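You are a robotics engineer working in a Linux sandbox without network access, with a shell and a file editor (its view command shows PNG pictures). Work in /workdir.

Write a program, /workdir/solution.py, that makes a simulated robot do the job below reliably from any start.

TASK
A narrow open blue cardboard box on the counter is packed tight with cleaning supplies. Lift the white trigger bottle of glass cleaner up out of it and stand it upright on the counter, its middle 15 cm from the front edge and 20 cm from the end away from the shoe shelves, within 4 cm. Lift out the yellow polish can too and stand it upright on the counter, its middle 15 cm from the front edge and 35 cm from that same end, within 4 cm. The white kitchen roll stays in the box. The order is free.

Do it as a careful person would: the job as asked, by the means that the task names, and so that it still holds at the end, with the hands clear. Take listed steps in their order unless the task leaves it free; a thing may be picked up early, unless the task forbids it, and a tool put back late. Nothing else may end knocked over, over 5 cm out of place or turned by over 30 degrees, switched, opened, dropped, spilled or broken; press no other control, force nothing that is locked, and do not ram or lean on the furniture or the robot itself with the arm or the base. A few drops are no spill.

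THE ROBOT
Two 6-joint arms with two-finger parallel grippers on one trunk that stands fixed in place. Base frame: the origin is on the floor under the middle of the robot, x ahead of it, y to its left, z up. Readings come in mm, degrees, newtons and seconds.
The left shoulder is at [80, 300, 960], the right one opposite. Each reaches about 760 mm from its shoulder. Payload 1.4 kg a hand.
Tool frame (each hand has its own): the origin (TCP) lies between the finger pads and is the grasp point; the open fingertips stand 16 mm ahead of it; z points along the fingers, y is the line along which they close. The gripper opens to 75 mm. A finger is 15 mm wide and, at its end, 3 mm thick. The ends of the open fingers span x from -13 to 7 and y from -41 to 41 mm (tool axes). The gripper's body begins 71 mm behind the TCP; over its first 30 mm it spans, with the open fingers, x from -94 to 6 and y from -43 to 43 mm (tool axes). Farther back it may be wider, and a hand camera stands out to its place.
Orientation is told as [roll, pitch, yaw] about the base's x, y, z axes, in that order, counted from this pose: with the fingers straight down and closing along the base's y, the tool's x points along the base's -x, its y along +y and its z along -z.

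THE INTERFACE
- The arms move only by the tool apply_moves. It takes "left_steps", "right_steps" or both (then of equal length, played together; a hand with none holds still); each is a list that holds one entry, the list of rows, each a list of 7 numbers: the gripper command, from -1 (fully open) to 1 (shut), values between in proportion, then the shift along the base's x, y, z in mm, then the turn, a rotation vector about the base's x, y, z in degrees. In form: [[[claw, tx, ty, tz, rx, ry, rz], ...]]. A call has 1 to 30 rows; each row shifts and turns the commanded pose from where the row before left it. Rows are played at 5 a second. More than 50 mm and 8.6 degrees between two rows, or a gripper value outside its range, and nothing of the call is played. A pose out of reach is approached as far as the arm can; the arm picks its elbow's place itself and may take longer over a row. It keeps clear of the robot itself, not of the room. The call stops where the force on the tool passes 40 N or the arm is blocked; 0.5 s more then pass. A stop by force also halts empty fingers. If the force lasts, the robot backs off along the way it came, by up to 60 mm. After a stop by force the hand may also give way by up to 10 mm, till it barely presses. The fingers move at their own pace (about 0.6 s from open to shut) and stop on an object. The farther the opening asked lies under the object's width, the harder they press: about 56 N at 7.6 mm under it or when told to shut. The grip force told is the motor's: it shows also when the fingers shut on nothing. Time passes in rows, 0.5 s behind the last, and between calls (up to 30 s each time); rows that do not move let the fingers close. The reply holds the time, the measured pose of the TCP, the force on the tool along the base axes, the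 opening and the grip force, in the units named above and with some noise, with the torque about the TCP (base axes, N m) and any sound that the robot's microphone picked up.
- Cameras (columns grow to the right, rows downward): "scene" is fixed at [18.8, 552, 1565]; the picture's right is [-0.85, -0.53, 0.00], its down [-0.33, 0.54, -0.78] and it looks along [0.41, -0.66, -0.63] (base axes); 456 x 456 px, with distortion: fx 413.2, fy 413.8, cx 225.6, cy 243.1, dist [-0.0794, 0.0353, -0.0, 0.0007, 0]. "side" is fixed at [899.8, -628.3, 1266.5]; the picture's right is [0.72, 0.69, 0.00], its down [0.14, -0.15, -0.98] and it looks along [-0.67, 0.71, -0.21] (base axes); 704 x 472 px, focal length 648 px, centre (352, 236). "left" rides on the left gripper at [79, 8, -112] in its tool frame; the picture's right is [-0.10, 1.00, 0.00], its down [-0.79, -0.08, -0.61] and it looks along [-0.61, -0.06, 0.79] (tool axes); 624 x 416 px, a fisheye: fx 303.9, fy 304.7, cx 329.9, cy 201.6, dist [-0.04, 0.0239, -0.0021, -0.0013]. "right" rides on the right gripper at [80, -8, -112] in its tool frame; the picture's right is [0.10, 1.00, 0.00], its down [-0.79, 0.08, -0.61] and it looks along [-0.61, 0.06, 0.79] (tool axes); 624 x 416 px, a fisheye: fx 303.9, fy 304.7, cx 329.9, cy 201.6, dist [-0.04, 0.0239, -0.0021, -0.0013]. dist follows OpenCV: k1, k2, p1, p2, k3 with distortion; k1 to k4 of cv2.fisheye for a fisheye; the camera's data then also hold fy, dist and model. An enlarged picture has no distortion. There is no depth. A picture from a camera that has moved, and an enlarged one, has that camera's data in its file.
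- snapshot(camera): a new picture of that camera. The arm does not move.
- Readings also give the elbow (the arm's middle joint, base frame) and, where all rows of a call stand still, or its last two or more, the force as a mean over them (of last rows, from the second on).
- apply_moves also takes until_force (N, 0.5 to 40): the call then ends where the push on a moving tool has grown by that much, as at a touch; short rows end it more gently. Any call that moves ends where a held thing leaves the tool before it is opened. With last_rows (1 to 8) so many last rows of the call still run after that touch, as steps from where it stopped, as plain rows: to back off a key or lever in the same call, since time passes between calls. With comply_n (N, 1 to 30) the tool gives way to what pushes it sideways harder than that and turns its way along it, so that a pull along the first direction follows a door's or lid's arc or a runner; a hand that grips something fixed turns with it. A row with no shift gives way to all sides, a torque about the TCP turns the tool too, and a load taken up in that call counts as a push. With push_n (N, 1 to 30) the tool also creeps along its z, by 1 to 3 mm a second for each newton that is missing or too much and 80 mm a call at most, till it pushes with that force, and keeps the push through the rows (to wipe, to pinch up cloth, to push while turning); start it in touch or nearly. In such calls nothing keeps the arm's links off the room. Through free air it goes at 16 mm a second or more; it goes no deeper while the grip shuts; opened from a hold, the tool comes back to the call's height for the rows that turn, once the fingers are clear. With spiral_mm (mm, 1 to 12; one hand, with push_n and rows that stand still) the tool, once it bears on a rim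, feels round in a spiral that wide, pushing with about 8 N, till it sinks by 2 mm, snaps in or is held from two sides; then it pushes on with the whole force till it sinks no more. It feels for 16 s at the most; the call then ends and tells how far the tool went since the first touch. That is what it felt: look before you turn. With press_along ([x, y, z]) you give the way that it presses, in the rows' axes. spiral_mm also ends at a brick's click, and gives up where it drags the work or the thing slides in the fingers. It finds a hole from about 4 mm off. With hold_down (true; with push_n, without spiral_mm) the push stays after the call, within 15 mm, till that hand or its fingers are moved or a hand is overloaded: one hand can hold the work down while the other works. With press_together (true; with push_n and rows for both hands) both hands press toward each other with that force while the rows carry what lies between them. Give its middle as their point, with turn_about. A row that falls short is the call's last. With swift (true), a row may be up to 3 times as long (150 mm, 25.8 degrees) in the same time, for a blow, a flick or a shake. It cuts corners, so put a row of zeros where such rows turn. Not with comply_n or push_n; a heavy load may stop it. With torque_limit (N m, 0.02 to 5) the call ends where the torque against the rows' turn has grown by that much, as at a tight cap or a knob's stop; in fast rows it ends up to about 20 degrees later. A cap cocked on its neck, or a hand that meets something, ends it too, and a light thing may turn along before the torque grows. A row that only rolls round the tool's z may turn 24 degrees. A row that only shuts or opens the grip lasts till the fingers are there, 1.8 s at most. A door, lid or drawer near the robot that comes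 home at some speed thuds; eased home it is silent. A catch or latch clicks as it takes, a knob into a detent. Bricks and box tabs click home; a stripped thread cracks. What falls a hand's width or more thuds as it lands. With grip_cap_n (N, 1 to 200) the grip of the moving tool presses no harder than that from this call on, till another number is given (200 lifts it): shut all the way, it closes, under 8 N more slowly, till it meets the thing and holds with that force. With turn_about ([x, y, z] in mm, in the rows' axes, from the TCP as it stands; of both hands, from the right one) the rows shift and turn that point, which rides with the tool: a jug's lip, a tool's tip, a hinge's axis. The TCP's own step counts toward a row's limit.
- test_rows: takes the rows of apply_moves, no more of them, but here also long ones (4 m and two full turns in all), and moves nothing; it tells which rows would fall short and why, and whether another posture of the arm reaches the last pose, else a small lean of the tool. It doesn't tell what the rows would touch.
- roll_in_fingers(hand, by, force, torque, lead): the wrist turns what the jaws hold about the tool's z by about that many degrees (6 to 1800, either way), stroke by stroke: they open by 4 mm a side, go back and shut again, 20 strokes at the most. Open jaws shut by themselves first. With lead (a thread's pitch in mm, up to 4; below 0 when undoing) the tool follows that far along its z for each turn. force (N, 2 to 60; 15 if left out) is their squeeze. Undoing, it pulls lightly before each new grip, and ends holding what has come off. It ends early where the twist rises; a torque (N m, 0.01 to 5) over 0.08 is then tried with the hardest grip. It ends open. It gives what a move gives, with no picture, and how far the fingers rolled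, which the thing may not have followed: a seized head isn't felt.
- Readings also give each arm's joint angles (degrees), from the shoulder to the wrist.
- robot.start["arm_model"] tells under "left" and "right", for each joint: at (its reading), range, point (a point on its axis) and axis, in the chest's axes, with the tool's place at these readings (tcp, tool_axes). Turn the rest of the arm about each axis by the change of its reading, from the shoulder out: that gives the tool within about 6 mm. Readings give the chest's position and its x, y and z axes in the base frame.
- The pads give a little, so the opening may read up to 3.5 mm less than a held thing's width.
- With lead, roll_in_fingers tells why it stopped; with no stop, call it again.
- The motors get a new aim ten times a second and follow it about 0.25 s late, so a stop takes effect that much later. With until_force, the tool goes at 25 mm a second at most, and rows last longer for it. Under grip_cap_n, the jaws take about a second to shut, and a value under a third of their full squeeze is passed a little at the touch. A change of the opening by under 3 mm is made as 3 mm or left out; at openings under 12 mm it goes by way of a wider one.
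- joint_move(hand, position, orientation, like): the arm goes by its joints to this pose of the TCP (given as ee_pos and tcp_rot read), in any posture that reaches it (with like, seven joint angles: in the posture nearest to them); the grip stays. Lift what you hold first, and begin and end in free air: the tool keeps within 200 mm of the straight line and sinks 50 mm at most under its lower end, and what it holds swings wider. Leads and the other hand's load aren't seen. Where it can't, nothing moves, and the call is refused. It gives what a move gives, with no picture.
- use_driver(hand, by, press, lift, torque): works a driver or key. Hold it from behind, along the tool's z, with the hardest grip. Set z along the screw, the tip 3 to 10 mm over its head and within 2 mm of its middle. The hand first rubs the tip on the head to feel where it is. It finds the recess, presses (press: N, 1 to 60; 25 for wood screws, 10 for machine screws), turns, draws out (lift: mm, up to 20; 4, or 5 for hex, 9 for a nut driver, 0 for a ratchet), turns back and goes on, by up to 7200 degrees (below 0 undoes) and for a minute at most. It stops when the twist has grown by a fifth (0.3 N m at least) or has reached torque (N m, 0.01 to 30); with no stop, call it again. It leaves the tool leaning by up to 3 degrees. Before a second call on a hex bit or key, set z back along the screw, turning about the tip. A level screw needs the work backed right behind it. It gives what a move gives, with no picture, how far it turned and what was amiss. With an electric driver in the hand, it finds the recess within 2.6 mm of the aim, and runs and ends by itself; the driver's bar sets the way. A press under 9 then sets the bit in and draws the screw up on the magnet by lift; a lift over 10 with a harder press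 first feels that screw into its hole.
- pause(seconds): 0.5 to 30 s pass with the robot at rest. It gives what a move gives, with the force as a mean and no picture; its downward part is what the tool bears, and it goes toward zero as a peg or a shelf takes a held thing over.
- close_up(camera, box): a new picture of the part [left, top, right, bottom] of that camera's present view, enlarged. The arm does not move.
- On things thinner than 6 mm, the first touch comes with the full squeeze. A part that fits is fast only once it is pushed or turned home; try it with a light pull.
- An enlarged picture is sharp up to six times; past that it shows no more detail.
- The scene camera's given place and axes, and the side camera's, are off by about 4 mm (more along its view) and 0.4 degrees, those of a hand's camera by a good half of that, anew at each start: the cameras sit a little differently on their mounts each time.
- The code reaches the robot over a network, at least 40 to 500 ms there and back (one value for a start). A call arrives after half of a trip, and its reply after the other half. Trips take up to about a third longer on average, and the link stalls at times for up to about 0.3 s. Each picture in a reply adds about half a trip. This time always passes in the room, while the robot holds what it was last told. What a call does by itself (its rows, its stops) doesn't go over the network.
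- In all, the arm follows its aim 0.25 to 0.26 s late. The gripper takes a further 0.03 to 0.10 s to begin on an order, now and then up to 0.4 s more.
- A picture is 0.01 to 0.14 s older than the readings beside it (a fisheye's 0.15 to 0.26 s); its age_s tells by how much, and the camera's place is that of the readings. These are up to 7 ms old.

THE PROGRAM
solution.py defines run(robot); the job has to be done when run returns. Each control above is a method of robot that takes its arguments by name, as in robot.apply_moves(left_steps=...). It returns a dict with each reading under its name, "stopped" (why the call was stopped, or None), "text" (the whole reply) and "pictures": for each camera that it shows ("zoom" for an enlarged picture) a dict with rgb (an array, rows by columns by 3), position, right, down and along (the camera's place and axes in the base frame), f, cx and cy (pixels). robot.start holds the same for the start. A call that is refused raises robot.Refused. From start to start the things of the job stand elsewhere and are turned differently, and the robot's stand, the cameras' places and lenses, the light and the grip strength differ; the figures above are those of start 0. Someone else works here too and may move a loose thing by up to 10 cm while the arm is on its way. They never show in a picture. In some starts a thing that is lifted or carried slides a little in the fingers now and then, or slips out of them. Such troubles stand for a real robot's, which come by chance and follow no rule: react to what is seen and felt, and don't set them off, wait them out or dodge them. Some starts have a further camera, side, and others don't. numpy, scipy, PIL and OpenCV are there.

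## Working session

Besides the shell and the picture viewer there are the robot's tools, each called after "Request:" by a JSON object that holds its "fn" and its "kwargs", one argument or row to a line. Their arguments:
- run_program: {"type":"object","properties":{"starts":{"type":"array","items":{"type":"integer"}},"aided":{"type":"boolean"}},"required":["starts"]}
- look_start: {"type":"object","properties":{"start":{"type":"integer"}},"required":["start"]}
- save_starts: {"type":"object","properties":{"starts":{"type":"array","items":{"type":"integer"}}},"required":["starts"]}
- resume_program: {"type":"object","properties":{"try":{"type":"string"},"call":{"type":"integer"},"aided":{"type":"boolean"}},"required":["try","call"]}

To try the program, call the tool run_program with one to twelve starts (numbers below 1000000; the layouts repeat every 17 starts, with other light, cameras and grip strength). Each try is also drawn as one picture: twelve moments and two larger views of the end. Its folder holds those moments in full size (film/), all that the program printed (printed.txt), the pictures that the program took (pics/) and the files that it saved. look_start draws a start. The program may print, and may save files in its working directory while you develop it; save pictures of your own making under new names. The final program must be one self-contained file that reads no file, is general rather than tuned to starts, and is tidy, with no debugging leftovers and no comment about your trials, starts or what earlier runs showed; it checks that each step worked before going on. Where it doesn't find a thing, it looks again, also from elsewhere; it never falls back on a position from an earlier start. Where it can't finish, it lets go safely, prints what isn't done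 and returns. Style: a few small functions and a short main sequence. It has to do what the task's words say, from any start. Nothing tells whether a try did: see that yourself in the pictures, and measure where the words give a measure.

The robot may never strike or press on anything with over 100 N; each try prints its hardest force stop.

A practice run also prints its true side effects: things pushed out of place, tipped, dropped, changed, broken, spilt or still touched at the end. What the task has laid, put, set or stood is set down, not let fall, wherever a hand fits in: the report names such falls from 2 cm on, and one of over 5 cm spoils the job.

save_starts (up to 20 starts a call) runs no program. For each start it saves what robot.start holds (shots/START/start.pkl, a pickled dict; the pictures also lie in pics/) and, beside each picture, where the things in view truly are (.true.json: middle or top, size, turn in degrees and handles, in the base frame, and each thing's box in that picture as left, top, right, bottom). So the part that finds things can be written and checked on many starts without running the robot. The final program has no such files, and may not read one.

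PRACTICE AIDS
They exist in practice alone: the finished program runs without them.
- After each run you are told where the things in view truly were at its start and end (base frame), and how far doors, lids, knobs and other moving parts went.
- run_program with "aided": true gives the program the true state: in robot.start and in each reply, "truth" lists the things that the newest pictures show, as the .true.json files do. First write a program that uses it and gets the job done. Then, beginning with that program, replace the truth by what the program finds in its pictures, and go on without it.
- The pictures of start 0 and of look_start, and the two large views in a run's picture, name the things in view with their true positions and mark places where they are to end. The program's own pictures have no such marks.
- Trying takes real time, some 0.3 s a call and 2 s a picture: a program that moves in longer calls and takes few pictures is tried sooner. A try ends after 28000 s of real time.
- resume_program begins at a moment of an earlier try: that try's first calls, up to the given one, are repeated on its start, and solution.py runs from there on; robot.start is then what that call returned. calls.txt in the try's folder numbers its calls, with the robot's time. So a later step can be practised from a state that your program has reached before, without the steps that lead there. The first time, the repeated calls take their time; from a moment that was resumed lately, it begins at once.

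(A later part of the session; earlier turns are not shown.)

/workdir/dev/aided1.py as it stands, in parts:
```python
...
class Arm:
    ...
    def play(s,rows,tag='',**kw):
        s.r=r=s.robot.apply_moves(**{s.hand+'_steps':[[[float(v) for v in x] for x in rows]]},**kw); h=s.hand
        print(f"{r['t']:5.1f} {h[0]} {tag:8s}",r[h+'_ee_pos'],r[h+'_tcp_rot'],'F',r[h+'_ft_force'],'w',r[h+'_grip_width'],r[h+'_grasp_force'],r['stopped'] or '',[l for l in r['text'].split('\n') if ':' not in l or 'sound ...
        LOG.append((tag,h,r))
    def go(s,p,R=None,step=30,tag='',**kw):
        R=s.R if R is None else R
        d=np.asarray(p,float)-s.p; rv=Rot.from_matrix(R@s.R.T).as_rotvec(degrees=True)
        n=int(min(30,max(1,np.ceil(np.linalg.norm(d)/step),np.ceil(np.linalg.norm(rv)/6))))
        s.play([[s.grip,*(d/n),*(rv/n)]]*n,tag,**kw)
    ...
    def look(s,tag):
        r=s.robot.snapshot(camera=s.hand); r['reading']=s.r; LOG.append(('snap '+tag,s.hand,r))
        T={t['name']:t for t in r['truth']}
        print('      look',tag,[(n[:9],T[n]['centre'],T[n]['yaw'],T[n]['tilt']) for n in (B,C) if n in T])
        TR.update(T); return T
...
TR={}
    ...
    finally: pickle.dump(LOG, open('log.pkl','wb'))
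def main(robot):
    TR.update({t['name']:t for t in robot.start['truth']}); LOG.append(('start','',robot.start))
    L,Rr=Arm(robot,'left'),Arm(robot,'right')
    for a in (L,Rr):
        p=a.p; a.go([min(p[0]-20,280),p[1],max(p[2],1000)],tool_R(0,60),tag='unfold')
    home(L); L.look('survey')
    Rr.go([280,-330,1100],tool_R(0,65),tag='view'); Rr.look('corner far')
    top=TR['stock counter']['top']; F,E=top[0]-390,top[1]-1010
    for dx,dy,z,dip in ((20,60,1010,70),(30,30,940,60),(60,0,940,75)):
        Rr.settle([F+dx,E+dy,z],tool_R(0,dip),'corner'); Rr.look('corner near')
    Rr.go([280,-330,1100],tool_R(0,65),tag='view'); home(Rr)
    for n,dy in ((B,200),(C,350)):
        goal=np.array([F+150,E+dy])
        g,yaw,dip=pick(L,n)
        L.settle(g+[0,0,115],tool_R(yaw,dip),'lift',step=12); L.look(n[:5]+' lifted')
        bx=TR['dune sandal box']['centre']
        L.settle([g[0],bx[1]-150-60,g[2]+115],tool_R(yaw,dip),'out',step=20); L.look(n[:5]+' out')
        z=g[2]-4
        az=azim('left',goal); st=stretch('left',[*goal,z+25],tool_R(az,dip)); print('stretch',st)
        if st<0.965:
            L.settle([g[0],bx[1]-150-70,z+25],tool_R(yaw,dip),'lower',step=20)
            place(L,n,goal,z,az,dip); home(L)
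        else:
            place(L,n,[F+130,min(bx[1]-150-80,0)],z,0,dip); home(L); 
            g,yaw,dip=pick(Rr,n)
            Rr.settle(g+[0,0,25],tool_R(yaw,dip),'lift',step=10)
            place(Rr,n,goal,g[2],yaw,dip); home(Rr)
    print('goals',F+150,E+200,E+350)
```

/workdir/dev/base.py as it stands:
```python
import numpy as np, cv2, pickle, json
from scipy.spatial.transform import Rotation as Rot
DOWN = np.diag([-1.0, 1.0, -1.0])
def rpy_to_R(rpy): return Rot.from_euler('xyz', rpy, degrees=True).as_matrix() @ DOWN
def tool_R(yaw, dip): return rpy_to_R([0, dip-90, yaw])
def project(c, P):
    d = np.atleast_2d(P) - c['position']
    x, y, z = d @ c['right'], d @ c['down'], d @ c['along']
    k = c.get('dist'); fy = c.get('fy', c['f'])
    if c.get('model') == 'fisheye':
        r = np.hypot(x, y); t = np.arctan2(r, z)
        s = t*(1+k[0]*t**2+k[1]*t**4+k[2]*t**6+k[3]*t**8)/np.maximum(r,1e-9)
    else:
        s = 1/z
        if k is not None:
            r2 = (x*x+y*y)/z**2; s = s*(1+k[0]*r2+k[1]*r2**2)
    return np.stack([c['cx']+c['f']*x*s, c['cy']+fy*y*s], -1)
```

Request:
{"fn": "run_program", "kwargs": {
  "starts": [29,1,5,9],
  "aided": true
}}

```text
start 29: the program ran to its end; ended at 89 s after 91 calls; force stops 0; side effects: none; picture: runs/009_start29/film.png
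truly, at the start (base frame, mm): glass cleaner bottle middle [598.0, 257.0, 1029.0], turned 0.0 degrees; furniture polish can middle [625.0, 178.0, 991.0], turned 156.0 degrees; kitchen roll middle [600.0, 356.0, 1009.0], turned -90.0 degrees; dune sandal box middle [600.0, 272.0, 937.0], turned 0.0 degrees; glass cleaner bottle trigger middle [561.0, 257.0, 1119.0], turned to -0.0 degrees (shut 0.0, open 20.0); lid middle [625.0, 178.0, 1084.0], turned 156.0 degrees; top care unit drawer middle [701.0, -120.0, 761.0], slid to 0.0 (shut 0.0, open 465.0); shoe gauge middle [795.0, 280.0, 910.0], turned -90.0 degrees; dust cloth middle [805.0, -345.0, 893.0], its own corners [[739.0, -291.0, 891.0], [738.0, -296.0, 893.0], [741.0, -296.0, 894.0], [745.0, -291.0, 896.0]], 27% lying open; right stock cupboard door middle [509.0, 378.0, 479.0], turned to 0.0 degrees (shut 0.0, open 108.0); second care unit drawer middle [701.0, -120.0, 610.0], slid to 0.0 (shut 0.0, open 465.0); new hold card middle [825.0, -160.0, 890.0], turned -86.0 degrees
truly, at the end (base frame, mm): glass cleaner bottle middle [596.0, 258.0, 1029.0], turned 0.0 degrees; furniture polish can middle [629.0, 177.0, 991.0], turned 156.0 degrees; kitchen roll middle [600.0, 356.0, 1009.0], turned -90.0 degrees; glass cleaner bottle trigger middle [560.0, 259.0, 1119.0], turned to -0.0 degrees (shut 0.0, open 20.0); lid middle [629.0, 177.0, 1084.0], turned 156.0 degrees; dune sandal box middle [600.0, 272.0, 937.0], turned 0.0 degrees; gauge slider middle [815.0, 122.0, 915.0], slid to -0.0 (shut 0.0, open 100.0); shoe gauge middle [795.0, 280.0, 910.0], turned -90.0 degrees; top care unit drawer middle [701.0, -120.0, 761.0], slid to 0.0 (shut 0.0, open 465.0); foam applicator middle [800.0, 35.0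, 903.0]; dust cloth middle [805.0, -345.0, 893.0], its own corners [[739.0, -291.0, 891.0], [738.0, -296.0, 893.0], [741.0, -296.0, 894.0], [745.0, -291.0, 896.0]], 27% lying open; crepe suede brush middle [800.0, -55.0, 905.0], turned -6.0 degrees; second care unit drawer middle [701.0, -120.0, 610.0], slid to 0.0 (shut 0.0, open 465.0); new hold card middle [825.0, -160.0, 890.0], turned -86.0 degrees
truly, parts that move: glass cleaner bottle trigger turns from 0 (shut) to 20 (open) degrees: -0 at the start, -0 to -0 on the way, -0 at the end; top care unit drawer slides from 0 (shut) to 465 (open) mm: 0 at the start, 0 to 0 on the way, 0 at the end; right stock cupboard door turns from 0 (shut) to 108 (open) degrees: 0 at the start, 0 to 0 on the way, 0 at the end; second care unit drawer slides from 0 (shut) to 465 (open) mm: 0 at the start, 0 to 0 on the way, 0 at the end; gauge slider slides from 0 (shut) to 100 (open) mm: -0 at the start, -0 to -0 on the way, -0 at the end; scanner trigger slides from 0 (shut) to 5 (open) mm: -0 at the start, -0 to -0 on the way, -0 at the end; printer power switch turns from -12 (shut) to 12 (open) degrees: 12 at the start, 12 to 12 on the way, 12 at the end
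0.5] w 56.2 49.7  
 80.8 l dn24     [626.3, 178.3, 1027.8] [-0.9, -76.4, 0.5] F [-0.2, -1.0, 0.8] w 56.2 50.1  
 81.8 l dn12     [627.2, 177.4, 1026.8] [-1.0, -76.6, 0.8] F [-2.0, 1.0, 2.0] w 56.3 51.2  
 82.9 l dn0      [627.9, 177.8, 1026.3] [-0.9, -76.7, 0.7] F [-6.7, 2.6, -0.8] w 56.3 49.9  
      look down [('glass cle', [596.0, 258.0, 1029.0], 0.0, 0), ('furniture', [629.0, 177.0, 992.0], 156.0, 1)]
 86.0 l jaws     [627.6, 177.1, 1026.9] [-1.1, -76.7, 0.9] F [-0.2, -0.6, 0.0] w 75.0 0.1  
 88.3 l back     [481.6, 178.5, 1021.9] [2.6, -74.7, -2.7] F [3.3, -0.9, -0.1] w 75.0 0.1  
      look away [('glass cle', [596.0, 258.0, 1029.0], 0.0, 0), ('furniture', [629.0, 177.0, 991.0], 156.0, 0)]
                                                                                                                                                                                                                                                                                                                                                                                                                                                                                                                                                                                                                                                                                                                                                                                                                                                                                                                                                                                                                                                                                                                                                                                                                                                                                                                                                                                                                                                                                                                                                            
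glass w 23.9 f 50.9: (84 hand 1 obj 0 tilt 1) LOST
furni w 56.2 f 50.4: (72 hand 14 obj 11 tilt 1) (108 hand 53 obj 51 tilt 1) (144 hand 94 obj 92 tilt 1) (155 hand 124 obj 122 tilt 0) (159 hand 115 obj 113 tilt 1) (163 hand 118 obj 115 tilt 1) (169 hand 120 obj 118 tilt 1) down hand -0 obj 0

start 1: the program ran to its end; ended at 167 s after 129 calls; force stops 0; side effects: shelf polish was dropped, not set down; furniture polish can was let fall 9 cm into its place; picture: runs/009_start1/film.png
truly, at the start (base frame, mm): glass cleaner bottle middle [497.0, 142.0, 1029.0], turned 0.0 degrees; stock counter top [760.0, 510.0, 890.0], turned -90.0 degrees; furniture polish can middle [493.0, 39.0, 991.0], turned 120.0 degrees; kitchen roll middle [500.0, 241.0, 1009.0], turned -90.0 degrees; dune sandal box middle [500.0, 157.0, 937.0], turned 0.0 degrees; glass cleaner bottle trigger middle [461.0, 142.0, 1119.0], turned to -0.0 degrees (shut 0.0, open 20.0); top care unit drawer middle [601.0, -170.0, 761.0], slid to 0.0 (shut 0.0, open 465.0); lid middle [493.0, 39.0, 1084.0], turned 120.0 degrees; shoe gauge middle [695.0, 230.0, 910.0], turned -90.0 degrees; dust cloth middle [705.0, -395.0, 893.0], its own corners [[639.0, -341.0, 891.0], [638.0, -346.0, 893.0], [641.0, -346.0, 894.0], [645.0, -341.0, 896.0]], 27% lying open; right stock cupboard door middle [409.0, 328.0, 479.0], turned to 0.0 degrees (shut 0.0, open 108.0); second care unit drawer middle [601.0, -170.0, 610.0], slid to 0.0 (shut 0.0, open 465.0); new hold card middle [725.0, -210.0, 890.0], turned -86.0 degrees; crepe suede brush middle [700.0, -105.0, 905.0], turned -6.0 degrees
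truly, at the end (base frame, mm): glass cleaner bottle middle [506.0, 138.0, 1029.0], turned 3.0 degrees; furniture polish can middle [533.0, 38.0, 990.0], turned 83.0 degrees; kitchen roll middle [501.0, 240.0, 1009.0], turned -90.0 degrees; glass cleaner bottle trigger middle [469.0, 136.0, 1119.0], turned to -0.0 degrees (shut 0.0, open 20.0); dune sandal box middle [501.0, 156.0, 937.0], turned 0.0 degrees; lid middle [571.0, 1.0, 1065.0], turned 83.0 degrees; top care unit drawer middle [601.0, -170.0, 761.0], slid to 0.0 (shut 0.0, open 465.0); foam applicator middle [700.0, -15.0, 903.0]; gauge slider middle [715.0, 72.0, 915.0], slid to -0.0 (shut 0.0, open 100.0); dust cloth middle [705.0, -395.0, 893.0], its own corners [[639.0, -341.0, 891.0], [638.0, -346.0, 893.0], [641.0, -346.0, 894.0], [645.0, -341.0, 896.0]], 27% lying open; crepe suede brush middle [700.0, -105.0, 905.0], turned -6.0 degrees; second care unit drawer middle [601.0, -170.0, 610.0], slid to 0.0 (shut 0.0, open 465.0); new hold card middle [725.0, -210.0, 890.0], turned -86.0 degrees; shoe gauge middle [695.0, 230.0, 910.0], turned -90.0 degrees
truly, parts that move: glass cleaner bottle trigger turns from 0 (shut) to 20 (open) degrees: -0 at the start, -0 to -0 on the way, -0 at the end; top care unit drawer slides from 0 (shut) to 465 (open) mm: 0 at the start, 0 to 0 on the way, 0 at the end; right stock cupboard door turns from 0 (shut) to 108 (open) degrees: 0 at the start, 0 to 0 on the way, 0 at the end; second care unit drawer slides from 0 (shut) to 465 (open) mm: 0 at the start, 0 to 0 on the way, 0 at the end; gauge slider slides from 0 (shut) to 100 (open) mm: -0 at the start, -0 to -0 on the way, -0 at the end; scanner trigger slides from 0 (shut) to 5 (open) mm: -0 at the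 start, -0 to -0 on the way, -0 at the end
, 4.3] F [0.2, -1.3, 10.4] w 56.2 50.6  
160.6 l dn0      [498.1, 37.6, 1111.9] [-2.7, -76.4, 3.2] F [-4.4, 4.5, 7.9] w 56.2 51.0  
      look down [('glass cle', [505.0, 137.0, 1029.0], 3.0, 0), ('furniture', [499.0, 37.0, 1081.0], 120.0, 2)]
164.0 l jaws     [480.0, 45.4, 1035.8] [19.5, -62.3, -20.5] F [-1.1, 1.1, 0.3] w 74.5 0.0  
166.6 l back     [331.8, 43.5, 1026.2] [5.8, -73.9, -6.0] F [2.9, -2.7, -2.3] w 74.5 0.1  
      look away [('glass cle', [506.0, 138.0, 1029.0], 3.0, 0), ('furniture', [533.0, 38.0, 990.0], 83.0, 35)]
                                                                                                                                                                                                                                                                                                                                                                                                                                                                                                                                                                                                                                                                                                                                                                                                                                                                                                                                                                                                                                                                                                                                                                                                                                                                                                                                                                                                                                                                                                                                                            
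glass w 23.8 f 52.1: (108 hand 25 obj 22 tilt 1) (144 hand 60 obj 56 tilt 1) (180 hand 105 obj 102 tilt 1) (195 hand 120 obj 117 tilt 1) (193 hand 119 obj 116 tilt 1) (197 hand 118 obj 115 tilt 1) down hand 1 obj 1
furni w 56.2 f 51.5: (72 hand 36 obj 34 tilt 0) (108 hand 70 obj 68 tilt 1) (144 hand 114 obj 113 tilt 0) (143 hand 122 obj 121 tilt 0) (145 hand 118 obj 117 tilt 1) (148 hand 119 obj 118 tilt 1) (150 hand 120 obj 119 tilt 1) down hand 85 obj 89

start 5: the program ran to its end; ended at 102 s after 109 calls; force stops 0; side effects: glass spray tipped; picture: runs/009_start5/film.png
truly, at the start (base frame, mm): glass cleaner bottle middle [498.0, 320.0, 1029.0], turned 0.0 degrees; stock counter top [760.0, 560.0, 890.0], turned -90.0 degrees; furniture polish can middle [517.0, 223.0, 991.0], turned -84.0 degrees; kitchen roll middle [500.0, 419.0, 1009.0], turned -90.0 degrees; dune sandal box middle [500.0, 335.0, 937.0], turned 0.0 degrees; glass cleaner bottle trigger middle [461.0, 320.0, 1119.0], turned to -0.0 degrees (shut 0.0, open 20.0); lid middle [517.0, 223.0, 1084.0], turned -84.0 degrees; top care unit drawer middle [601.0, -120.0, 761.0], slid to 0.0 (shut 0.0, open 465.0); shoe gauge middle [695.0, 280.0, 910.0], turned -90.0 degrees; dust cloth middle [705.0, -345.0, 893.0], its own corners [[639.0, -291.0, 891.0], [638.0, -296.0, 893.0], [641.0, -296.0, 894.0], [645.0, -291.0, 896.0]], 27% lying open; right stock cupboard door middle [409.0, 378.0, 479.0], turned to 0.0 degrees (shut 0.0, open 108.0); new hold card middle [725.0, -160.0, 890.0], turned -86.0 degrees; second care unit drawer middle [601.0, -120.0, 610.0], slid to 0.0 (shut 0.0, open 465.0); gauge slider middle [715.0, 122.0, 915.0], slid to -0.0 (shut 0.0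, open 100.0)
truly, at the end (base frame, mm): glass cleaner bottle middle [569.0, 318.0, 1033.0], turned 41.0 degrees; stock counter top [760.0, 560.0, 890.0], turned -90.0 degrees; furniture polish can middle [524.0, 219.0, 991.0], turned -85.0 degrees; kitchen roll middle [500.0, 419.0, 1009.0], turned -90.0 degrees; lid middle [524.0, 219.0, 1084.0], turned -85.0 degrees; dune sandal box middle [500.0, 335.0, 937.0], turned 0.0 degrees; glass cleaner bottle trigger middle [654.0, 314.0, 1081.0], turned to -0.0 degrees (shut 0.0, open 20.0); shoe gauge middle [695.0, 280.0, 910.0], turned -90.0 degrees; top care unit drawer middle [601.0, -120.0, 761.0], slid to 0.0 (shut 0.0, open 465.0); gauge slider middle [715.0, 122.0, 915.0], slid to -0.0 (shut 0.0, open 100.0); dust cloth middle [705.0, -345.0, 893.0], its own corners [[639.0, -291.0, 891.0], [638.0, -296.0, 893.0], [641.0, -296.0, 894.0], [645.0, -291.0, 896.0]], 27% lying open; foam applicator middle [700.0, 35.0, 903.0]; new hold card middle [725.0, -160.0, 890.0], turned -86.0 degrees; second care unit drawer middle [601.0, -120.0, 610.0], slid to 0.0 (shut 0.0, open 465.0); crepe suede brush middle [700.0, -55.0, 905.0], turned -6.0 degrees
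truly, parts that move: glass cleaner bottle trigger turns from 0 (shut) to 20 (open) degrees: -0 at the start, -0 to -0 on the way, -0 at the end; top care unit drawer slides from 0 (shut) to 465 (open) mm: 0 at the start, 0 to 0 on the way, 0 at the end; right stock cupboard door turns from 0 (shut) to 108 (open) degrees: 0 at the start, 0 to 0 on the way, 0 at the end; second care unit drawer slides from 0 (shut) to 465 (open) mm: 0 at the start, 0 to 0 on the way, 0 at the end; gauge slider slides from 0 (shut) to 100 (open) mm: -0 at the start, -0 to -0 on the way, -0 at the end; print key slides from 0 (shut) to 3 (open) mm: -0 at the start, -0 to -0 on the way, -0 at the end; printer power switch turns from -12 (shut) to 12 (open) degrees: 12 at the start, 12 to 12 on the way, 12 at the end; scanner trigger slides from 0 (shut) to 5 (open) mm: -0 at the start, -0 to -0 on the way, -0 at the end
l dn8      [521.3, 218.8, 1026.3] [-1.2, -77.2, 1.1] F [-2.6, 1.3, 3.7] w 56.6 53.6  
 97.7 l dn0      [521.8, 220.8, 1025.9] [-1.2, -77.1, 1.3] F [-2.2, -0.1, 2.2] w 56.6 54.2  
      look down [('glass cle', [569.0, 318.0, 1033.0], 42.0, 82), ('furniture', [522.0, 219.0, 992.0], -85.0, 1)]
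 99.8 l jaws     [521.9, 220.5, 1025.9] [-1.4, -77.1, 1.2] F [-1.2, 0.6, 1.3] w 75.1 0.1  
102.0 l back     [373.7, 220.2, 1024.4] [-1.1, -74.6, 1.3] F [5.0, 0.8, 2.0] w 75.1 0.0  
      look away [('glass cle', [569.0, 318.0, 1033.0], 41.0, 82), ('furniture', [524.0, 219.0, 991.0], -85.0, 0)]
                                                                                                                                                                                                                                                                                                                                                                                                                                                                                                                                                                                                                                                                                                                                                                                                                                                                                                                                                                                                                                                                                                                                                                                                                                                                                                                                                                                                                                                                                                                                                            
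glass w 24.1 f 54.3: (108 hand 15 obj 11 tilt 1) (144 hand 52 obj 48 tilt 1) (180 hand 96 obj 93 tilt 1) (204 hand 119 obj 115 tilt 0) (206 hand 87 obj 86 tilt 7) LOST
furni w 56.6 f 53.5: (72 hand 28 obj 26 tilt 1) (108 hand 64 obj 62 tilt 1) (144 hand 101 obj 98 tilt 1) (158 hand 122 obj 121 tilt 1) (154 hand 120 obj 118 tilt 1) (155 hand 122 obj 121 tilt 1) (151 hand 119 obj 118 tilt 1) down hand 0 obj 0

start 9: the program ran to its end; ended at 84 s after 91 calls; force stops 0; side effects: none; picture: runs/009_start9/film.png
truly, at the start (base frame, mm): glass cleaner bottle middle [438.0, 185.0, 1029.0], turned 0.0 degrees; stock counter top [760.0, 610.0, 890.0], turned -90.0 degrees; furniture polish can middle [428.0, 98.0, 991.0], turned 112.0 degrees; kitchen roll middle [440.0, 284.0, 1009.0], turned -90.0 degrees; glass cleaner bottle trigger middle [401.0, 185.0, 1119.0], turned to -0.0 degrees (shut 0.0, open 20.0); dune sandal box middle [440.0, 200.0, 937.0], turned 0.0 degrees; dust cloth middle [705.0, -295.0, 893.0], its own corners [[639.0, -241.0, 891.0], [638.0, -246.0, 893.0], [641.0, -246.0, 894.0], [645.0, -241.0, 896.0]], 27% lying open; top care unit drawer middle [601.0, -70.0, 761.0], slid to 0.0 (shut 0.0, open 465.0); lid middle [428.0, 98.0, 1084.0], turned 112.0 degrees
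truly, at the end (base frame, mm): glass cleaner bottle middle [428.0, 186.0, 1029.0], turned 7.0 degrees; stock counter top [760.0, 610.0, 890.0], turned -90.0 degrees; furniture polish can middle [425.0, 103.0, 991.0], turned 114.0 degrees; kitchen roll middle [432.0, 288.0, 1009.0], turned -96.0 degrees; lid middle [425.0, 103.0, 1084.0], turned 114.0 degrees; glass cleaner bottle trigger middle [391.0, 181.0, 1119.0], turned to -0.0 degrees (shut 0.0, open 20.0); dune sandal box middle [437.0, 200.0, 937.0], turned 1.0 degrees; dust cloth middle [705.0, -295.0, 893.0], its own corners [[639.0, -241.0, 891.0], [638.0, -246.0, 893.0], [641.0, -246.0, 894.0], [645.0, -241.0, 896.0]], 27% lying open; top care unit drawer middle [601.0, -70.0, 761.0], slid to 0.0 (shut 0.0, open 465.0); foam applicator middle [700.0, 85.0, 903.0]; gauge slider middle [715.0, 172.0, 915.0], slid to -0.0 (shut 0.0, open 100.0); crepe suede brush middle [700.0, -5.0, 905.0], turned -6.0 degrees
truly, parts that move: glass cleaner bottle trigger turns from 0 (shut) to 20 (open) degrees: -0 at the start, -0 to -0 on the way, -0 at the end; top care unit drawer slides from 0 (shut) to 465 (open) mm: 0 at the start, 0 to 0 on the way, 0 at the end; gauge slider slides from 0 (shut) to 100 (open) mm: -0 at the start, -0 to -0 on the way, -0 at the end; scanner trigger slides from 0 (shut) to 5 (open) mm: -0 at the start, -0 to -0 on the way, -0 at the end
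 2.1, 9.0] w 53.8 57.9  
 77.9 l dn15     [429.8, 94.9, 1091.6] [-6.1, -77.0, 6.0] F [-4.0, -0.5, 13.3] w 53.8 57.6  
 78.9 l dn3      [430.0, 94.6, 1090.7] [-6.3, -76.9, 6.2] F [-5.4, 1.8, 11.3] w 53.8 58.1  
 80.0 l dn0      [431.1, 93.2, 1090.2] [-6.2, -76.4, 6.3] F [-3.5, 4.2, 8.8] w 53.8 58.2  
      look down [('glass cle', [428.0, 186.0, 1029.0], 7.0, 0), ('furniture', [426.0, 103.0, 992.0], 118.0, 1)]
 81.8 l jaws     [419.8, 98.3, 1034.2] [11.3, -67.1, -11.4] F [0.4, -1.1, 2.6] w 74.9 0.1  
 84.0 l back     [266.7, 98.9, 1027.6] [-1.3, -73.1, 1.1] F [0.0, -3.3, 2.5] w 74.9 0.1  
      look away [('glass cle', [428.0, 186.0, 1029.0], 7.0, 0), ('furniture', [425.0, 103.0, 991.0], 114.0, 0)]
                                                                                                                                                                                                                                                                                                                                                                                                                                                                                                                                                                                                                                                                                                                                                                                                                                                                                                                                                                                                                                                                                                                                                                                                                                                                                                                                                                                                                                                                                                                                                            
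glass w 32.0 f 57.2: (84 hand 1 obj 2 tilt 7) LOST
furni w 55.4 f 57.5: (72 hand 39 obj 36 tilt 3) (108 hand 81 obj 11 tilt 3) (144 hand 118 obj 48 tilt 2) (142 hand 119 obj 49 tilt 3) (144 hand 120 obj 50 tilt 2) (144 hand 120 obj 49 tilt 2) (146 hand 120 obj 49 tilt 2) down hand 64 obj -1
```

```bash
cd /workdir; cat > dev/show.py <<'E'
import sys,pickle,numpy as np
sys.path.insert(0,'/workdir/dev')
from base import *
L=pickle.load(open(sys.argv[1]+'/log.pkl','rb')); t0,t1=float(sys.argv[2]),float(sys.argv[3]); t=0
for tag,h,r in L:
    if tag=='start': continue
    if tag.startswith('snap'):
        if t0<=t<=t1: print('     ',[(x['name'][:2],[int(v) for v in x['centre']],int(x['yaw']),x['tilt']) for x in r.get('truth',[]) if x['name'] in('glass cleaner bottle','furniture polish can')])
        continue
    t=r['t']
    if t0<=t<=t1:
        R=rpy_to_R(r[h+'_tcp_rot']); z=R[:,2]
        print(f"{t:.1f} {h[0]} {tag.strip()}",*[f'{v:.0f}' for v in r[h+'_ee_pos']],f"yaw{np.degrees(np.arctan2(z[1],z[0])):.1f} dip{-np.degrees(np.arcsin(z[2])):.1f} roll{np.degrees(np.arcsin(R[2,1])):.1f} Fz{r[h+'_ft_force'][2]:.0f} w{r[h+'_grip_width']}",(r['stopped'] or '')[25:60])
E
python3 dev/show.py runs/009_start29 15 32; echo; python3 dev/show.py runs/009_start5 33 46; echo;  python3 dev/show.py runs/009_start9 11 27; echo; python3 dev/show.py runs/009_start9 41 56
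```

```text
16.9 l jaws 601 257 1146 yaw-0.3 dip3.1 roll-0.2 Fz0 w23.9 
      [('gl', [598, 257, 1029], 0, 0), ('fu', [625, 178, 991], 156, 0)]
18.0 l up12 600 255 1147 yaw-0.3 dip4.5 roll-0.3 Fz-5 w23.9 
19.0 l up24 600 256 1148 yaw-0.2 dip5.1 roll-0.2 Fz-5 w23.9 
20.1 l up36 601 257 1148 yaw-0.3 dip5.2 roll-0.1 Fz-4 w23.9 
21.1 l up48 602 255 1149 yaw-0.4 dip5.3 roll-0.1 Fz-5 w23.9 
22.2 l up60 602 256 1149 yaw-0.5 dip5.2 roll0.1 Fz-6 w23.9 
23.2 l up72 602 256 1150 yaw-0.5 dip5.2 roll0.1 Fz-4 w23.9 
24.8 l up84 602 256 1147 yaw-0.5 dip5.6 roll0.2 Fz-0 w23.9 nd): the arm was blocked; the comma
      [('gl', [597, 256, 1029], 0, 1), ('fu', [625, 178, 991], 156, 0)]
27.2 l jaws 602 256 1148 yaw-0.6 dip5.5 roll0.1 Fz0 w74.9 
29.5 l back 454 258 1156 yaw-0.2 dip1.9 roll-0.1 Fz2 w74.9 
      [('gl', [596, 258, 1029], 0, 0), ('fu', [625, 178, 991], 156, 0)]
31.6 l app150 471 178 1022 yaw0.1 dip15.5 roll0.3 Fz-1 w74.9 

34.0 l up192 502 320 1258 yaw0.0 dip2.6 roll0.0 Fz-15 w24.1 
34.9 l up202 502 321 1267 yaw0.1 dip2.7 roll-0.0 Fz-14 w24.1 
35.8 l up204 502 321 1267 yaw-0.0 dip2.8 roll-0.0 Fz-13 w24.1 
      [('gl', [500, 322, 1144], 2, 0), ('fu', [517, 223, 991], -84, 0)]
36.9 l up205 502 320 1267 yaw0.5 dip2.8 roll0.2 Fz-10 w24.1 
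37.7 l up206 502 318 1268 yaw0.0 dip2.7 roll0.3 Fz-17 w24.1 
39.1 l up206 499 320 1235 yaw0.1 dip9.7 roll-0.4 Fz-1 w23.7 nd): the arm was blocked; the comma
      [('gl', [481, 319, 1115], 2, 7), ('fu', [518, 223, 992], -84, 1)]
41.2 l jaws 503 320 1266 yaw0.1 dip3.1 roll-0.1 Fz0 w74.7 
43.5 l back 350 319 1274 yaw0.1 dip1.5 roll0.0 Fz4 w74.7 
      [('gl', [570, 315, 1033], 56, 83), ('fu', [517, 220, 991], -85, 0)]

11.7 l app0 440 185 1151 yaw-0.4 dip2.1 roll-0.9 Fz-2 w74.9 
12.5 l fix 441 184 1149 yaw-0.2 dip2.3 roll-0.4 Fz2 w74.9 
13.3 l fix 442 185 1147 yaw0.2 dip2.6 roll-0.3 Fz0 w74.9 
      [('gl', [446, 185, 1031], -1, 3), ('fu', [428, 98, 991], 112, 0)]
15.8 l jaws 443 184 1146 yaw-0.0 dip2.6 roll-0.0 Fz1 w32.0 
      [('gl', [447, 184, 1031], 9, 4), ('fu', [428, 98, 991], 112, 0)]
16.8 l up12 444 184 1147 yaw0.0 dip3.6 roll0.5 Fz-5 w32.0 
17.9 l up24 444 185 1149 yaw0.1 dip4.8 roll1.0 Fz-4 w32.0 
18.9 l up36 444 183 1150 yaw0.0 dip4.6 roll1.1 Fz-6 w32.0 
19.9 l up48 444 185 1150 yaw0.1 dip4.5 roll1.2 Fz-8 w32.0 
21.0 l up60 444 184 1151 yaw0.1 dip4.3 roll1.3 Fz-8 w32.0 
22.0 l up72 444 184 1152 yaw0.1 dip4.4 roll1.2 Fz-11 w32.0 
23.6 l up84 443 184 1148 yaw0.0 dip5.4 roll0.7 Fz-1 w32.0 nd): the arm was blocked; the comma
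      [('gl', [441, 187, 1033], 9, 7), ('fu', [426, 98, 991], 112, 0)]
26.0 l jaws 444 184 1149 yaw0.1 dip5.2 roll1.2 Fz0 w74.9 

41.4 l up12 426 97 1027 yaw0.2 dip15.9 roll0.5 Fz-5 w55.4 
42.5 l up24 426 98 1028 yaw0.3 dip16.5 roll1.2 Fz-4 w55.4 
43.6 l up36 426 98 1032 yaw0.3 dip16.3 roll1.1 Fz-7 w55.4 
44.7 l up48 426 95 1042 yaw-0.2 dip15.2 roll0.0 Fz-3 w55.4 
45.8 l up60 428 95 1054 yaw-0.2 dip14.6 roll-0.8 Fz-6 w55.4 
46.9 l up72 428 96 1066 yaw-0.1 dip14.6 roll-0.7 Fz-5 w55.4 
      [('gl', [427, 186, 1029], 7, 0), ('fu', [430, 104, 1029], 114, 3)]
48.1 l up84 430 94 1096 yaw-0.6 dip12.8 roll-2.4 Fz-3 w56.4 
49.1 l up96 425 99 1097 yaw0.4 dip15.9 roll0.8 Fz-4 w53.8 
50.2 l up108 427 98 1108 yaw0.2 dip15.1 roll-0.1 Fz-5 w53.8 
      [('gl', [427, 186, 1029], 7, 0), ('fu', [417, 107, 1004], 118, 3)]
51.4 l up120 428 96 1120 yaw-0.0 dip14.8 roll-0.3 Fz-5 w53.8 
52.5 l up132 427 95 1134 yaw-0.1 dip14.6 roll-0.5 Fz-5 w53.8 
53.5 l up144 427 96 1145 yaw-0.1 dip14.6 roll-0.5 Fz-6 w53.8 
      [('gl', [427, 186, 1029], 7, 0), ('fu', [418, 106, 1041], 118, 2)]
54.6 l up146 427 97 1148 yaw-0.1 dip14.7 roll-0.4 Fz-6 w53.8 
55.4 l up144 427 97 1149 yaw0.0 dip14.7 roll-0.4 Fz-1 w53.8 
```

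```bash
cd /workdir; cat > dev/mont.py <<'E'
import sys,pickle,cv2,numpy as np
# usage: mont.py scale cols run:tag[:k] ...
sc,cols=float(sys.argv[1]),int(sys.argv[2]); ims=[]
for a in sys.argv[3:]:
    p=a.split(':'); L=pickle.load(open('runs/'+p[0]+'/log.pkl','rb'))
    S=[r['pictures'][h]['rgb'][:,:,::-1] for t,h,r in L if t=='snap '+p[1]]
    im=cv2.resize(S[int(p[2]) if len(p)>2 else 0],None,fx=sc,fy=sc,interpolation=cv2.INTER_AREA); cv2.putText(im,a,(3,im.shape[0]-5),0,0.45,(0,255,0),1); ims.append(im)
while len(ims)%cols: ims.append(ims[0]*0)
cv2.imwrite('my/s.png',np.vstack([np.hstack(ims[i:i+cols]) for i in range(0,len(ims),cols)]))
E
python3 dev/show.py runs/009_start9 4 13;  python3 dev/mont.py 0.7 4 "009_start9:glass app150" "009_start9:glass app90" "009_start9:glass app40" "009_start9:glass app0" "009_start1:glass app0" "009_start5:glass app0" "009_start29:glass app0" "009_start9:glass held"
```

```text
4.3 l home 281 220 1131 yaw-19.1 dip9.2 roll0.4 Fz1 w74.9 
      [('gl', [438, 185, 1029], 0, 0), ('fu', [428, 98, 991], 112, 0)]
5.9 l app150 290 185 1147 yaw-1.1 dip2.8 roll-0.5 Fz2 w74.9 
      [('gl', [438, 185, 1029], 0, 0), ('fu', [428, 98, 991], 112, 0)]
7.7 l app90 350 184 1137 yaw0.1 dip3.8 roll0.8 Fz-4 w74.9 
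8.6 l fix 352 186 1146 yaw0.2 dip2.8 roll-0.0 Fz0 w74.9 
      [('gl', [438, 185, 1029], 0, 0), ('fu', [428, 98, 991], 112, 0)]
10.2 l app40 400 183 1145 yaw-0.0 dip3.2 roll-0.1 Fz-3 w74.9 
      [('gl', [438, 185, 1029], 0, 0), ('fu', [428, 98, 991], 112, 0)]
11.7 l app0 440 185 1151 yaw-0.4 dip2.1 roll-0.9 Fz-2 w74.9 
12.5 l fix 441 184 1149 yaw-0.2 dip2.3 roll-0.4 Fz2 w74.9 
```

View /workdir/my/s.png

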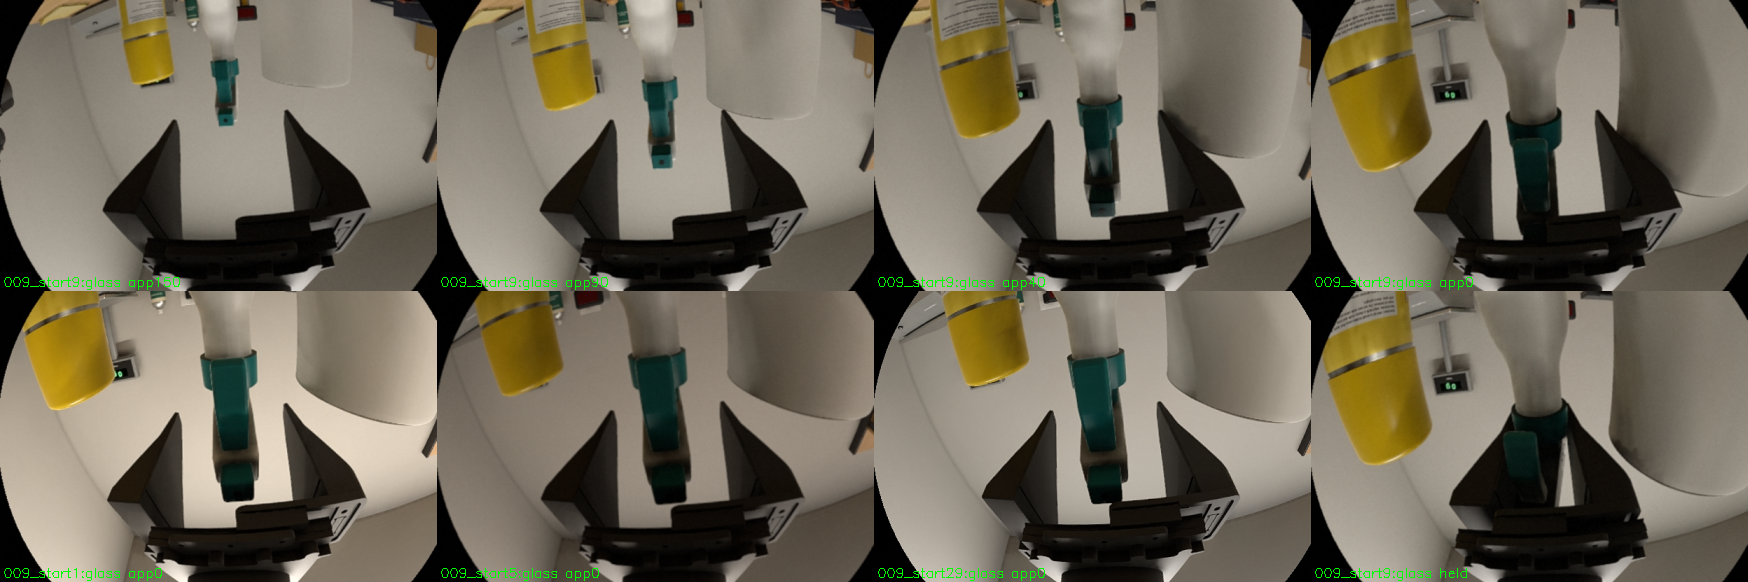

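```bash
cd /workdir; grep -n " 16.9 s" runs/009_start29/calls.txt; python3 - <<'E'
s=open('dev/aided1.py').read()
s=s[:s.index('def main(robot):')]+'''
def main(robot):
    L=Arm(robot,'left'); L.grip=1; out=[]
    p0,R0=L.p,L.R
    def st(tag):
        z=L.R[:,2]; out.append(f"{tag} t{L.r['t']} z{L.p[2]-p0[2]:.0f} dip{-np.degrees(np.arcsin(z[2])):.1f} {'BLOCK' if L.r['stopped'] else ''}")
    def takeup():
        L.play([[1,0,0,22,0,-3.2,0]]*4+[[1,0,0,15,0,0,0]]*2); st('takeup')
    takeup(); L.look('x')
    L.go(p0+[0,0,125],R0,20); st('lift'); L.look('x')
    L.go(p0+[0,0,125],R0,20); st('lift')
    L.go(p0+[0,-250,125],R0,20); st('out'); L.look('x')
    P=L.p
    def test(tag,rows,n,**kw):
        for i in range(n):
            L.play([[1,*(np.array(r)*(-1)**i)] for r in rows],**kw); st(tag)
            if L.r['stopped']:
                takeup(); L.go(P,R0,20); st('re'); break
    test('zero1',[[0,0,0,0,0,0]],3)
    test('zero10',[[0,0,0,0,0,0]]*10,2)
    test('tiny',[[0,0,.5,0,0,0]],6)
    test('tiny10',[[0,0,.2,0,0,0]]*10,4)
    test('z5',[[0,0,5,0,0,0]],6)
    test('y5',[[0,5,0,0,0,0]],6)
    test('slow',[[0,0,2,0,0,0]]*10,4)
    test('uf',[[0,0,.5,0,0,0]],6,until_force=30)
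    print(' '*1200); print('; '.join(out))
'''
open('solution.py','w').write(s)
E
```

```text
15:15 16.9 s apply_moves
```

Request:
{"fn": "resume_program", "kwargs": {
  "try": "009_start29",
  "call": 15,
  "aided": true
}}

```text
start 29: the program ran to its end; ended at 74 s after 44 calls; force stops 0; side effects: none; picture: runs/010_start29/film.png
truly, at the start (base frame, mm): glass cleaner bottle middle [598.0, 257.0, 1029.0], turned 0.0 degrees; furniture polish can middle [625.0, 178.0, 991.0], turned 156.0 degrees; kitchen roll middle [600.0, 356.0, 1009.0], turned -90.0 degrees; dune sandal box middle [600.0, 272.0, 937.0], turned 0.0 degrees; glass cleaner bottle trigger middle [561.0, 257.0, 1119.0], turned to -0.0 degrees (shut 0.0, open 20.0); lid middle [625.0, 178.0, 1084.0], turned 156.0 degrees; top care unit drawer middle [701.0, -120.0, 761.0], slid to 0.0 (shut 0.0, open 465.0); shoe gauge middle [795.0, 280.0, 910.0], turned -90.0 degrees; dust cloth middle [805.0, -345.0, 893.0], its own corners [[739.0, -291.0, 891.0], [738.0, -296.0, 893.0], [741.0, -296.0, 894.0], [745.0, -291.0, 896.0]], 27% lying open; right stock cupboard door middle [509.0, 378.0, 479.0], turned to 0.0 degrees (shut 0.0, open 108.0); second care unit drawer middle [701.0, -120.0, 610.0], slid to 0.0 (shut 0.0, open 465.0); new hold card middle [825.0, -160.0, 890.0], turned -86.0 degrees
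truly, at the end (base frame, mm): glass cleaner bottle middle [591.0, 264.0, 1029.0], turned 2.0 degrees; furniture polish can middle [625.0, 178.0, 991.0], turned 156.0 degrees; kitchen roll middle [600.0, 356.0, 1009.0], turned -90.0 degrees; lid middle [625.0, 178.0, 1084.0], turned 156.0 degrees; glass cleaner bottle trigger middle [554.0, 262.0, 1119.0], turned to -0.0 degrees (shut 0.0, open 20.0); top care unit drawer middle [701.0, -120.0, 761.0], slid to 0.0 (shut 0.0, open 465.0); foam applicator middle [800.0, 35.0, 903.0]; dune sandal box middle [599.0, 272.0, 937.0], turned 0.0 degrees; gauge slider middle [815.0, 122.0, 915.0], slid to -0.0 (shut 0.0, open 100.0); crepe suede brush middle [800.0, -55.0, 905.0], turned -6.0 degrees; dust cloth middle [805.0, -345.0, 893.0], its own corners [[739.0, -291.0, 891.0], [738.0, -296.0, 893.0], [741.0, -296.0, 894.0], [745.0, -291.0, 896.0]], 27% lying open; second care unit drawer middle [701.0, -120.0, 610.0], slid to 0.0 (shut 0.0, open 465.0); new hold card middle [825.0, -160.0, 890.0], turned -86.0 degrees
truly, parts that move: glass cleaner bottle trigger turns from 0 (shut) to 20 (open) degrees: -0 at the start, -0 to -0 on the way, -0 at the end; top care unit drawer slides from 0 (shut) to 465 (open) mm: 0 at the start, 0 to 0 on the way, 0 at the end; right stock cupboard door turns from 0 (shut) to 108 (open) degrees: 0 at the start, 0 to 0 on the way, 0 at the end; second care unit drawer slides from 0 (shut) to 465 (open) mm: 0 at the start, 0 to 0 on the way, 0 at the end; gauge slider slides from 0 (shut) to 100 (open) mm: -0 at the start, -0 to -0 on the way, -0 at the end; scanner trigger slides from 0 (shut) to 5 (open) mm: -0 at the start, -0 to -0 on the way, -0 at the end; printer power switch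 turns from -12 (shut) to 12 (open) degrees: 12 at the start, 12 to 12 on the way, 12 at the end
1, 3.4] w 0.0 39.4  
 72.1 l          [603.6, 43.0, 1243.6] [1.8, -85.9, -2.7] F [5.8, -3.4, 4.1] w 0.0 39.0  
 72.9 l          [603.5, 43.0, 1243.5] [1.8, -85.9, -2.7] F [5.3, -3.2, 3.7] w 0.0 39.0  
 73.8 l          [603.6, 42.9, 1243.4] [1.8, -85.8, -2.8] F [4.2, -3.2, 2.5] w 0.0 39.0  
                                                                                                                                                                                                                                                                                                                                                                                                                                                                                                                                                                                                                                                                                                                                                                                                                                                                                                                                                                                                                                                                                                                                                                                                                                                
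takeup t19.1 z104 dip-7.4 BLOCK; lift t20.2 z103 dip-6.8 BLOCK; lift t21.5 z128 dip2.3 ; out t24.6 z126 dip3.2 ; zero1 t25.6 z126 dip3.2 ; zero1 t26.5 z126 dip3.2 ; zero1 t27.3 z126 dip3.2 ; zero10 t30.0 z126 dip3.1 ; zero10 t32.6 z126 dip3.1 ; tiny t33.5 z126 dip3.1 ; tiny t34.4 z123 dip3.3 ; tiny t35.2 z123 dip3.3 ; tiny t36.0 z126 dip3.0 ; tiny t36.9 z127 dip2.9 ; tiny t37.8 z127 dip2.9 ; tiny10 t40.4 z127 dip2.7 ; tiny10 t43.1 z111 dip4.7 ; tiny10 t45.7 z126 dip2.9 ; tiny10 t48.4 z121 dip3.5 ; z5 t49.2 z125 dip3.3 ; z5 t50.1 z109 dip4.6 ; z5 t50.9 z128 dip2.8 ; z5 t51.8 z108 dip4.4 ; z5 t52.6 z126 dip3.0 ; z5 t53.6 z109 dip4.3 ; y5 t54.4 z108 dip4.3 ; y5 t55.3 z122 dip2.9 ; y5 t56.1 z114 dip3.8 ; y5 t57.0 z121 dip3.0 ; y5 t57.8 z111 dip4.1 ; y5 t58.7 z123 dip2.8 ; slow t60.5 z130 dip2.7 ; slow t63.4 z98 dip4.2 ; slow t66.0 z129 dip2.7 ; slow t68.7 z98 dip4.1 ; uf t69.5 z97 dip4.2 ; uf t70.4 z97 dip4.2 ; uf t71.2 z98 dip4.1 ; uf t72.1 z97 dip4.1 ; uf t72.9 z97 dip4.1 ; uf t73.8 z97 dip4.2
```

```bash
cd /workdir; head -9 runs/010_start29/printed.txt | cut -c1-260; python3 - <<'E'
import pickle
L=pickle.load(open('runs/010_start29/log.pkl','rb'))
for t,h,r in L:
    if not t.startswith('snap') and 48<r['t']<57: print(r['t'],r['left_ee_pos'],r['left_joint angles'],r['left_ft_force'])
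E
```

```text
 19.1 l          [603.4, 255.9, 1250.5] [-176.9, -82.6, 176.8] F [-0.2, 0.7, -1.7] w 0.0 39.0 stopped in row 6 (left hand): the held thing left the tool; the commanded pose is now the measured one 
      look x [('glass cle', [591.0, 264.0, 1029.0], 2.0, 0), ('furniture', [625.0, 178.0, 991.0], 156.0, 0)]
 20.2 l          [604.0, 257.2, 1249.7] [-177.5, -83.2, 177.4] F [3.4, 0.9, 2.6] w 0.0 39.3 stopped in row 1 (left hand): the held thing left the tool; the commanded pose is now the measured one 
      look x [('glass cle', [591.0, 264.0, 1029.0], 2.0, 0), ('furniture', [625.0, 178.0, 991.0], 156.0, 0)]
 21.5 l          [597.1, 257.4, 1274.5] [-1.1, -87.7, 1.0] F [-6.0, 1.1, -5.6] w 0.0 39.1  
 24.6 l          [600.5, 46.1, 1271.8] [-3.1, -86.8, 2.2] F [-3.2, 2.6, -2.6] w 0.0 38.9  
      look x [('glass cle', [591.0, 264.0, 1029.0], 2.0, 0), ('furniture', [625.0, 178.0, 991.0], 156.0, 0)]
 25.6 l          [600.4, 46.1, 1271.9] [-3.2, -86.8, 2.3] F [-2.8, 1.8, -2.4] w 0.0 39.1  
 26.5 l          [600.4, 46.1, 1271.9] [-3.2, -86.8, 2.4] F [-2.5, 1.8, -1.4] w 0.0 39.2  
48.4 [602.9, 43.5, 1267.1] [33.8, 42.2, 0.0, 19.0, 32.9, 122.9, 2.5] [0.6, -0.7, 0.0]
49.2 [601.5, 45.0, 1270.9] [33.8, 42.2, 0.0, 18.2, 33.5, 122.9, 2.5] [0.1, -0.3, -0.7]
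50.1 [606.0, 42.3, 1255.2] [33.7, 40.4, 0.0, 24.6, 30.5, 122.9, 2.5] [6.6, -4.1, 4.2]
50.9 [600.0, 46.0, 1274.5] [33.7, 41.6, 0.0, 18.8, 33.0, 122.9, 2.5] [-1.9, 1.1, -0.7]
51.8 [605.2, 42.2, 1254.4] [33.8, 38.7, 0.0, 28.1, 28.4, 123.0, 2.6] [9.0, -5.4, 6.0]
52.6 [600.3, 46.7, 1272.1] [33.7, 40.1, 0.0, 22.2, 31.4, 122.9, 2.5] [-2.8, 2.1, -2.4]
53.6 [605.8, 42.6, 1254.9] [33.7, 38.9, 0.0, 27.7, 28.5, 122.9, 2.5] [8.3, -6.2, 6.0]
54.4 [603.5, 45.9, 1254.5] [33.5, 36.6, 0.0, 31.8, 26.7, 122.7, 2.5] [5.6, -3.4, 3.5]
55.3 [599.7, 46.0, 1268.1] [33.8, 36.9, 0.0, 29.2, 27.4, 122.9, 2.6] [-5.6, 3.9, -4.7]
56.1 [602.8, 46.9, 1259.8] [33.4, 36.7, 0.0, 30.9, 26.9, 122.6, 2.5] [4.1, -2.9, 2.7]
```

```bash
cd /workdir; python3 dev/show.py runs/009_start1 0 25 | grep jaws; python3 - <<'E'
s=open('dev/aided1.py').read()
s=s[:s.index('def main(robot):')]+'''
def main(robot):
    L=Arm(robot,'left'); L.grip=1; out=[]
    p0,R0=L.p,L.R
    def st(tag):
        z=L.R[:,2]; out.append(f"{tag} z{L.p[2]-p0[2]:.0f} dip{-np.degrees(np.arcsin(z[2])):.1f} {(L.r['stopped'] or '')[29:52]}")
    def takeup():
        L.play([[1,0,0,19,0,-3,0]]*4+[[1,0,0,12,0,0,0]]*2); st('takeup'); L.go(p0+[0,0,25],R0,20); st('re')
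    takeup(); L.look('x')
    def test(tag,rows,n,**kw):
        for i in range(n):
            L.play([[1,*(np.array(r)*(-1)**i)] for r in rows],**kw); st(tag)
            if L.r['stopped']:
                takeup(); break
    test('zero1',[[0,0,0,0,0,0]],3)
    test('zero10',[[0,0,0,0,0,0]]*10,2)
    test('tiny',[[0,0,.5,0,0,0]],6)
    test('tiny10',[[0,0,.2,0,0,0]]*10,4)
    test('z5',[[0,0,5,0,0,0]],6)
    test('slow',[[0,0,2,0,0,0]]*8,4)
    test('uf',[[0,0,.5,0,0,0]],4,until_force=30)
    for cap in (40,30,24,20,16,13,10,8,6):
        L.play([[1,0,0,0,0,0,0]]*8,grip_cap_n=cap); L.look('x'); st(f"cap{cap} f{L.r['left_grasp_force']} obj{TR[B]['centre'][2]-1029:.0f}")
        if L.r['stopped']: break
    print(' '*1000); print('; '.join(out))
'''
open('solution.py','w').write(s)
E
grep apply runs/009_start1/calls.txt | sed -n 6,12p
```

```text
20.3 l jaws 501 143 1148 yaw0.3 dip2.5 roll0.4 Fz0 w23.8 
8 12.3 s apply_moves
10 14.9 s apply_moves
12 17.2 s apply_moves
14 20.3 s apply_moves
16 22.2 s apply_moves
17 23.7 s apply_moves
18 25.1 s apply_moves
```

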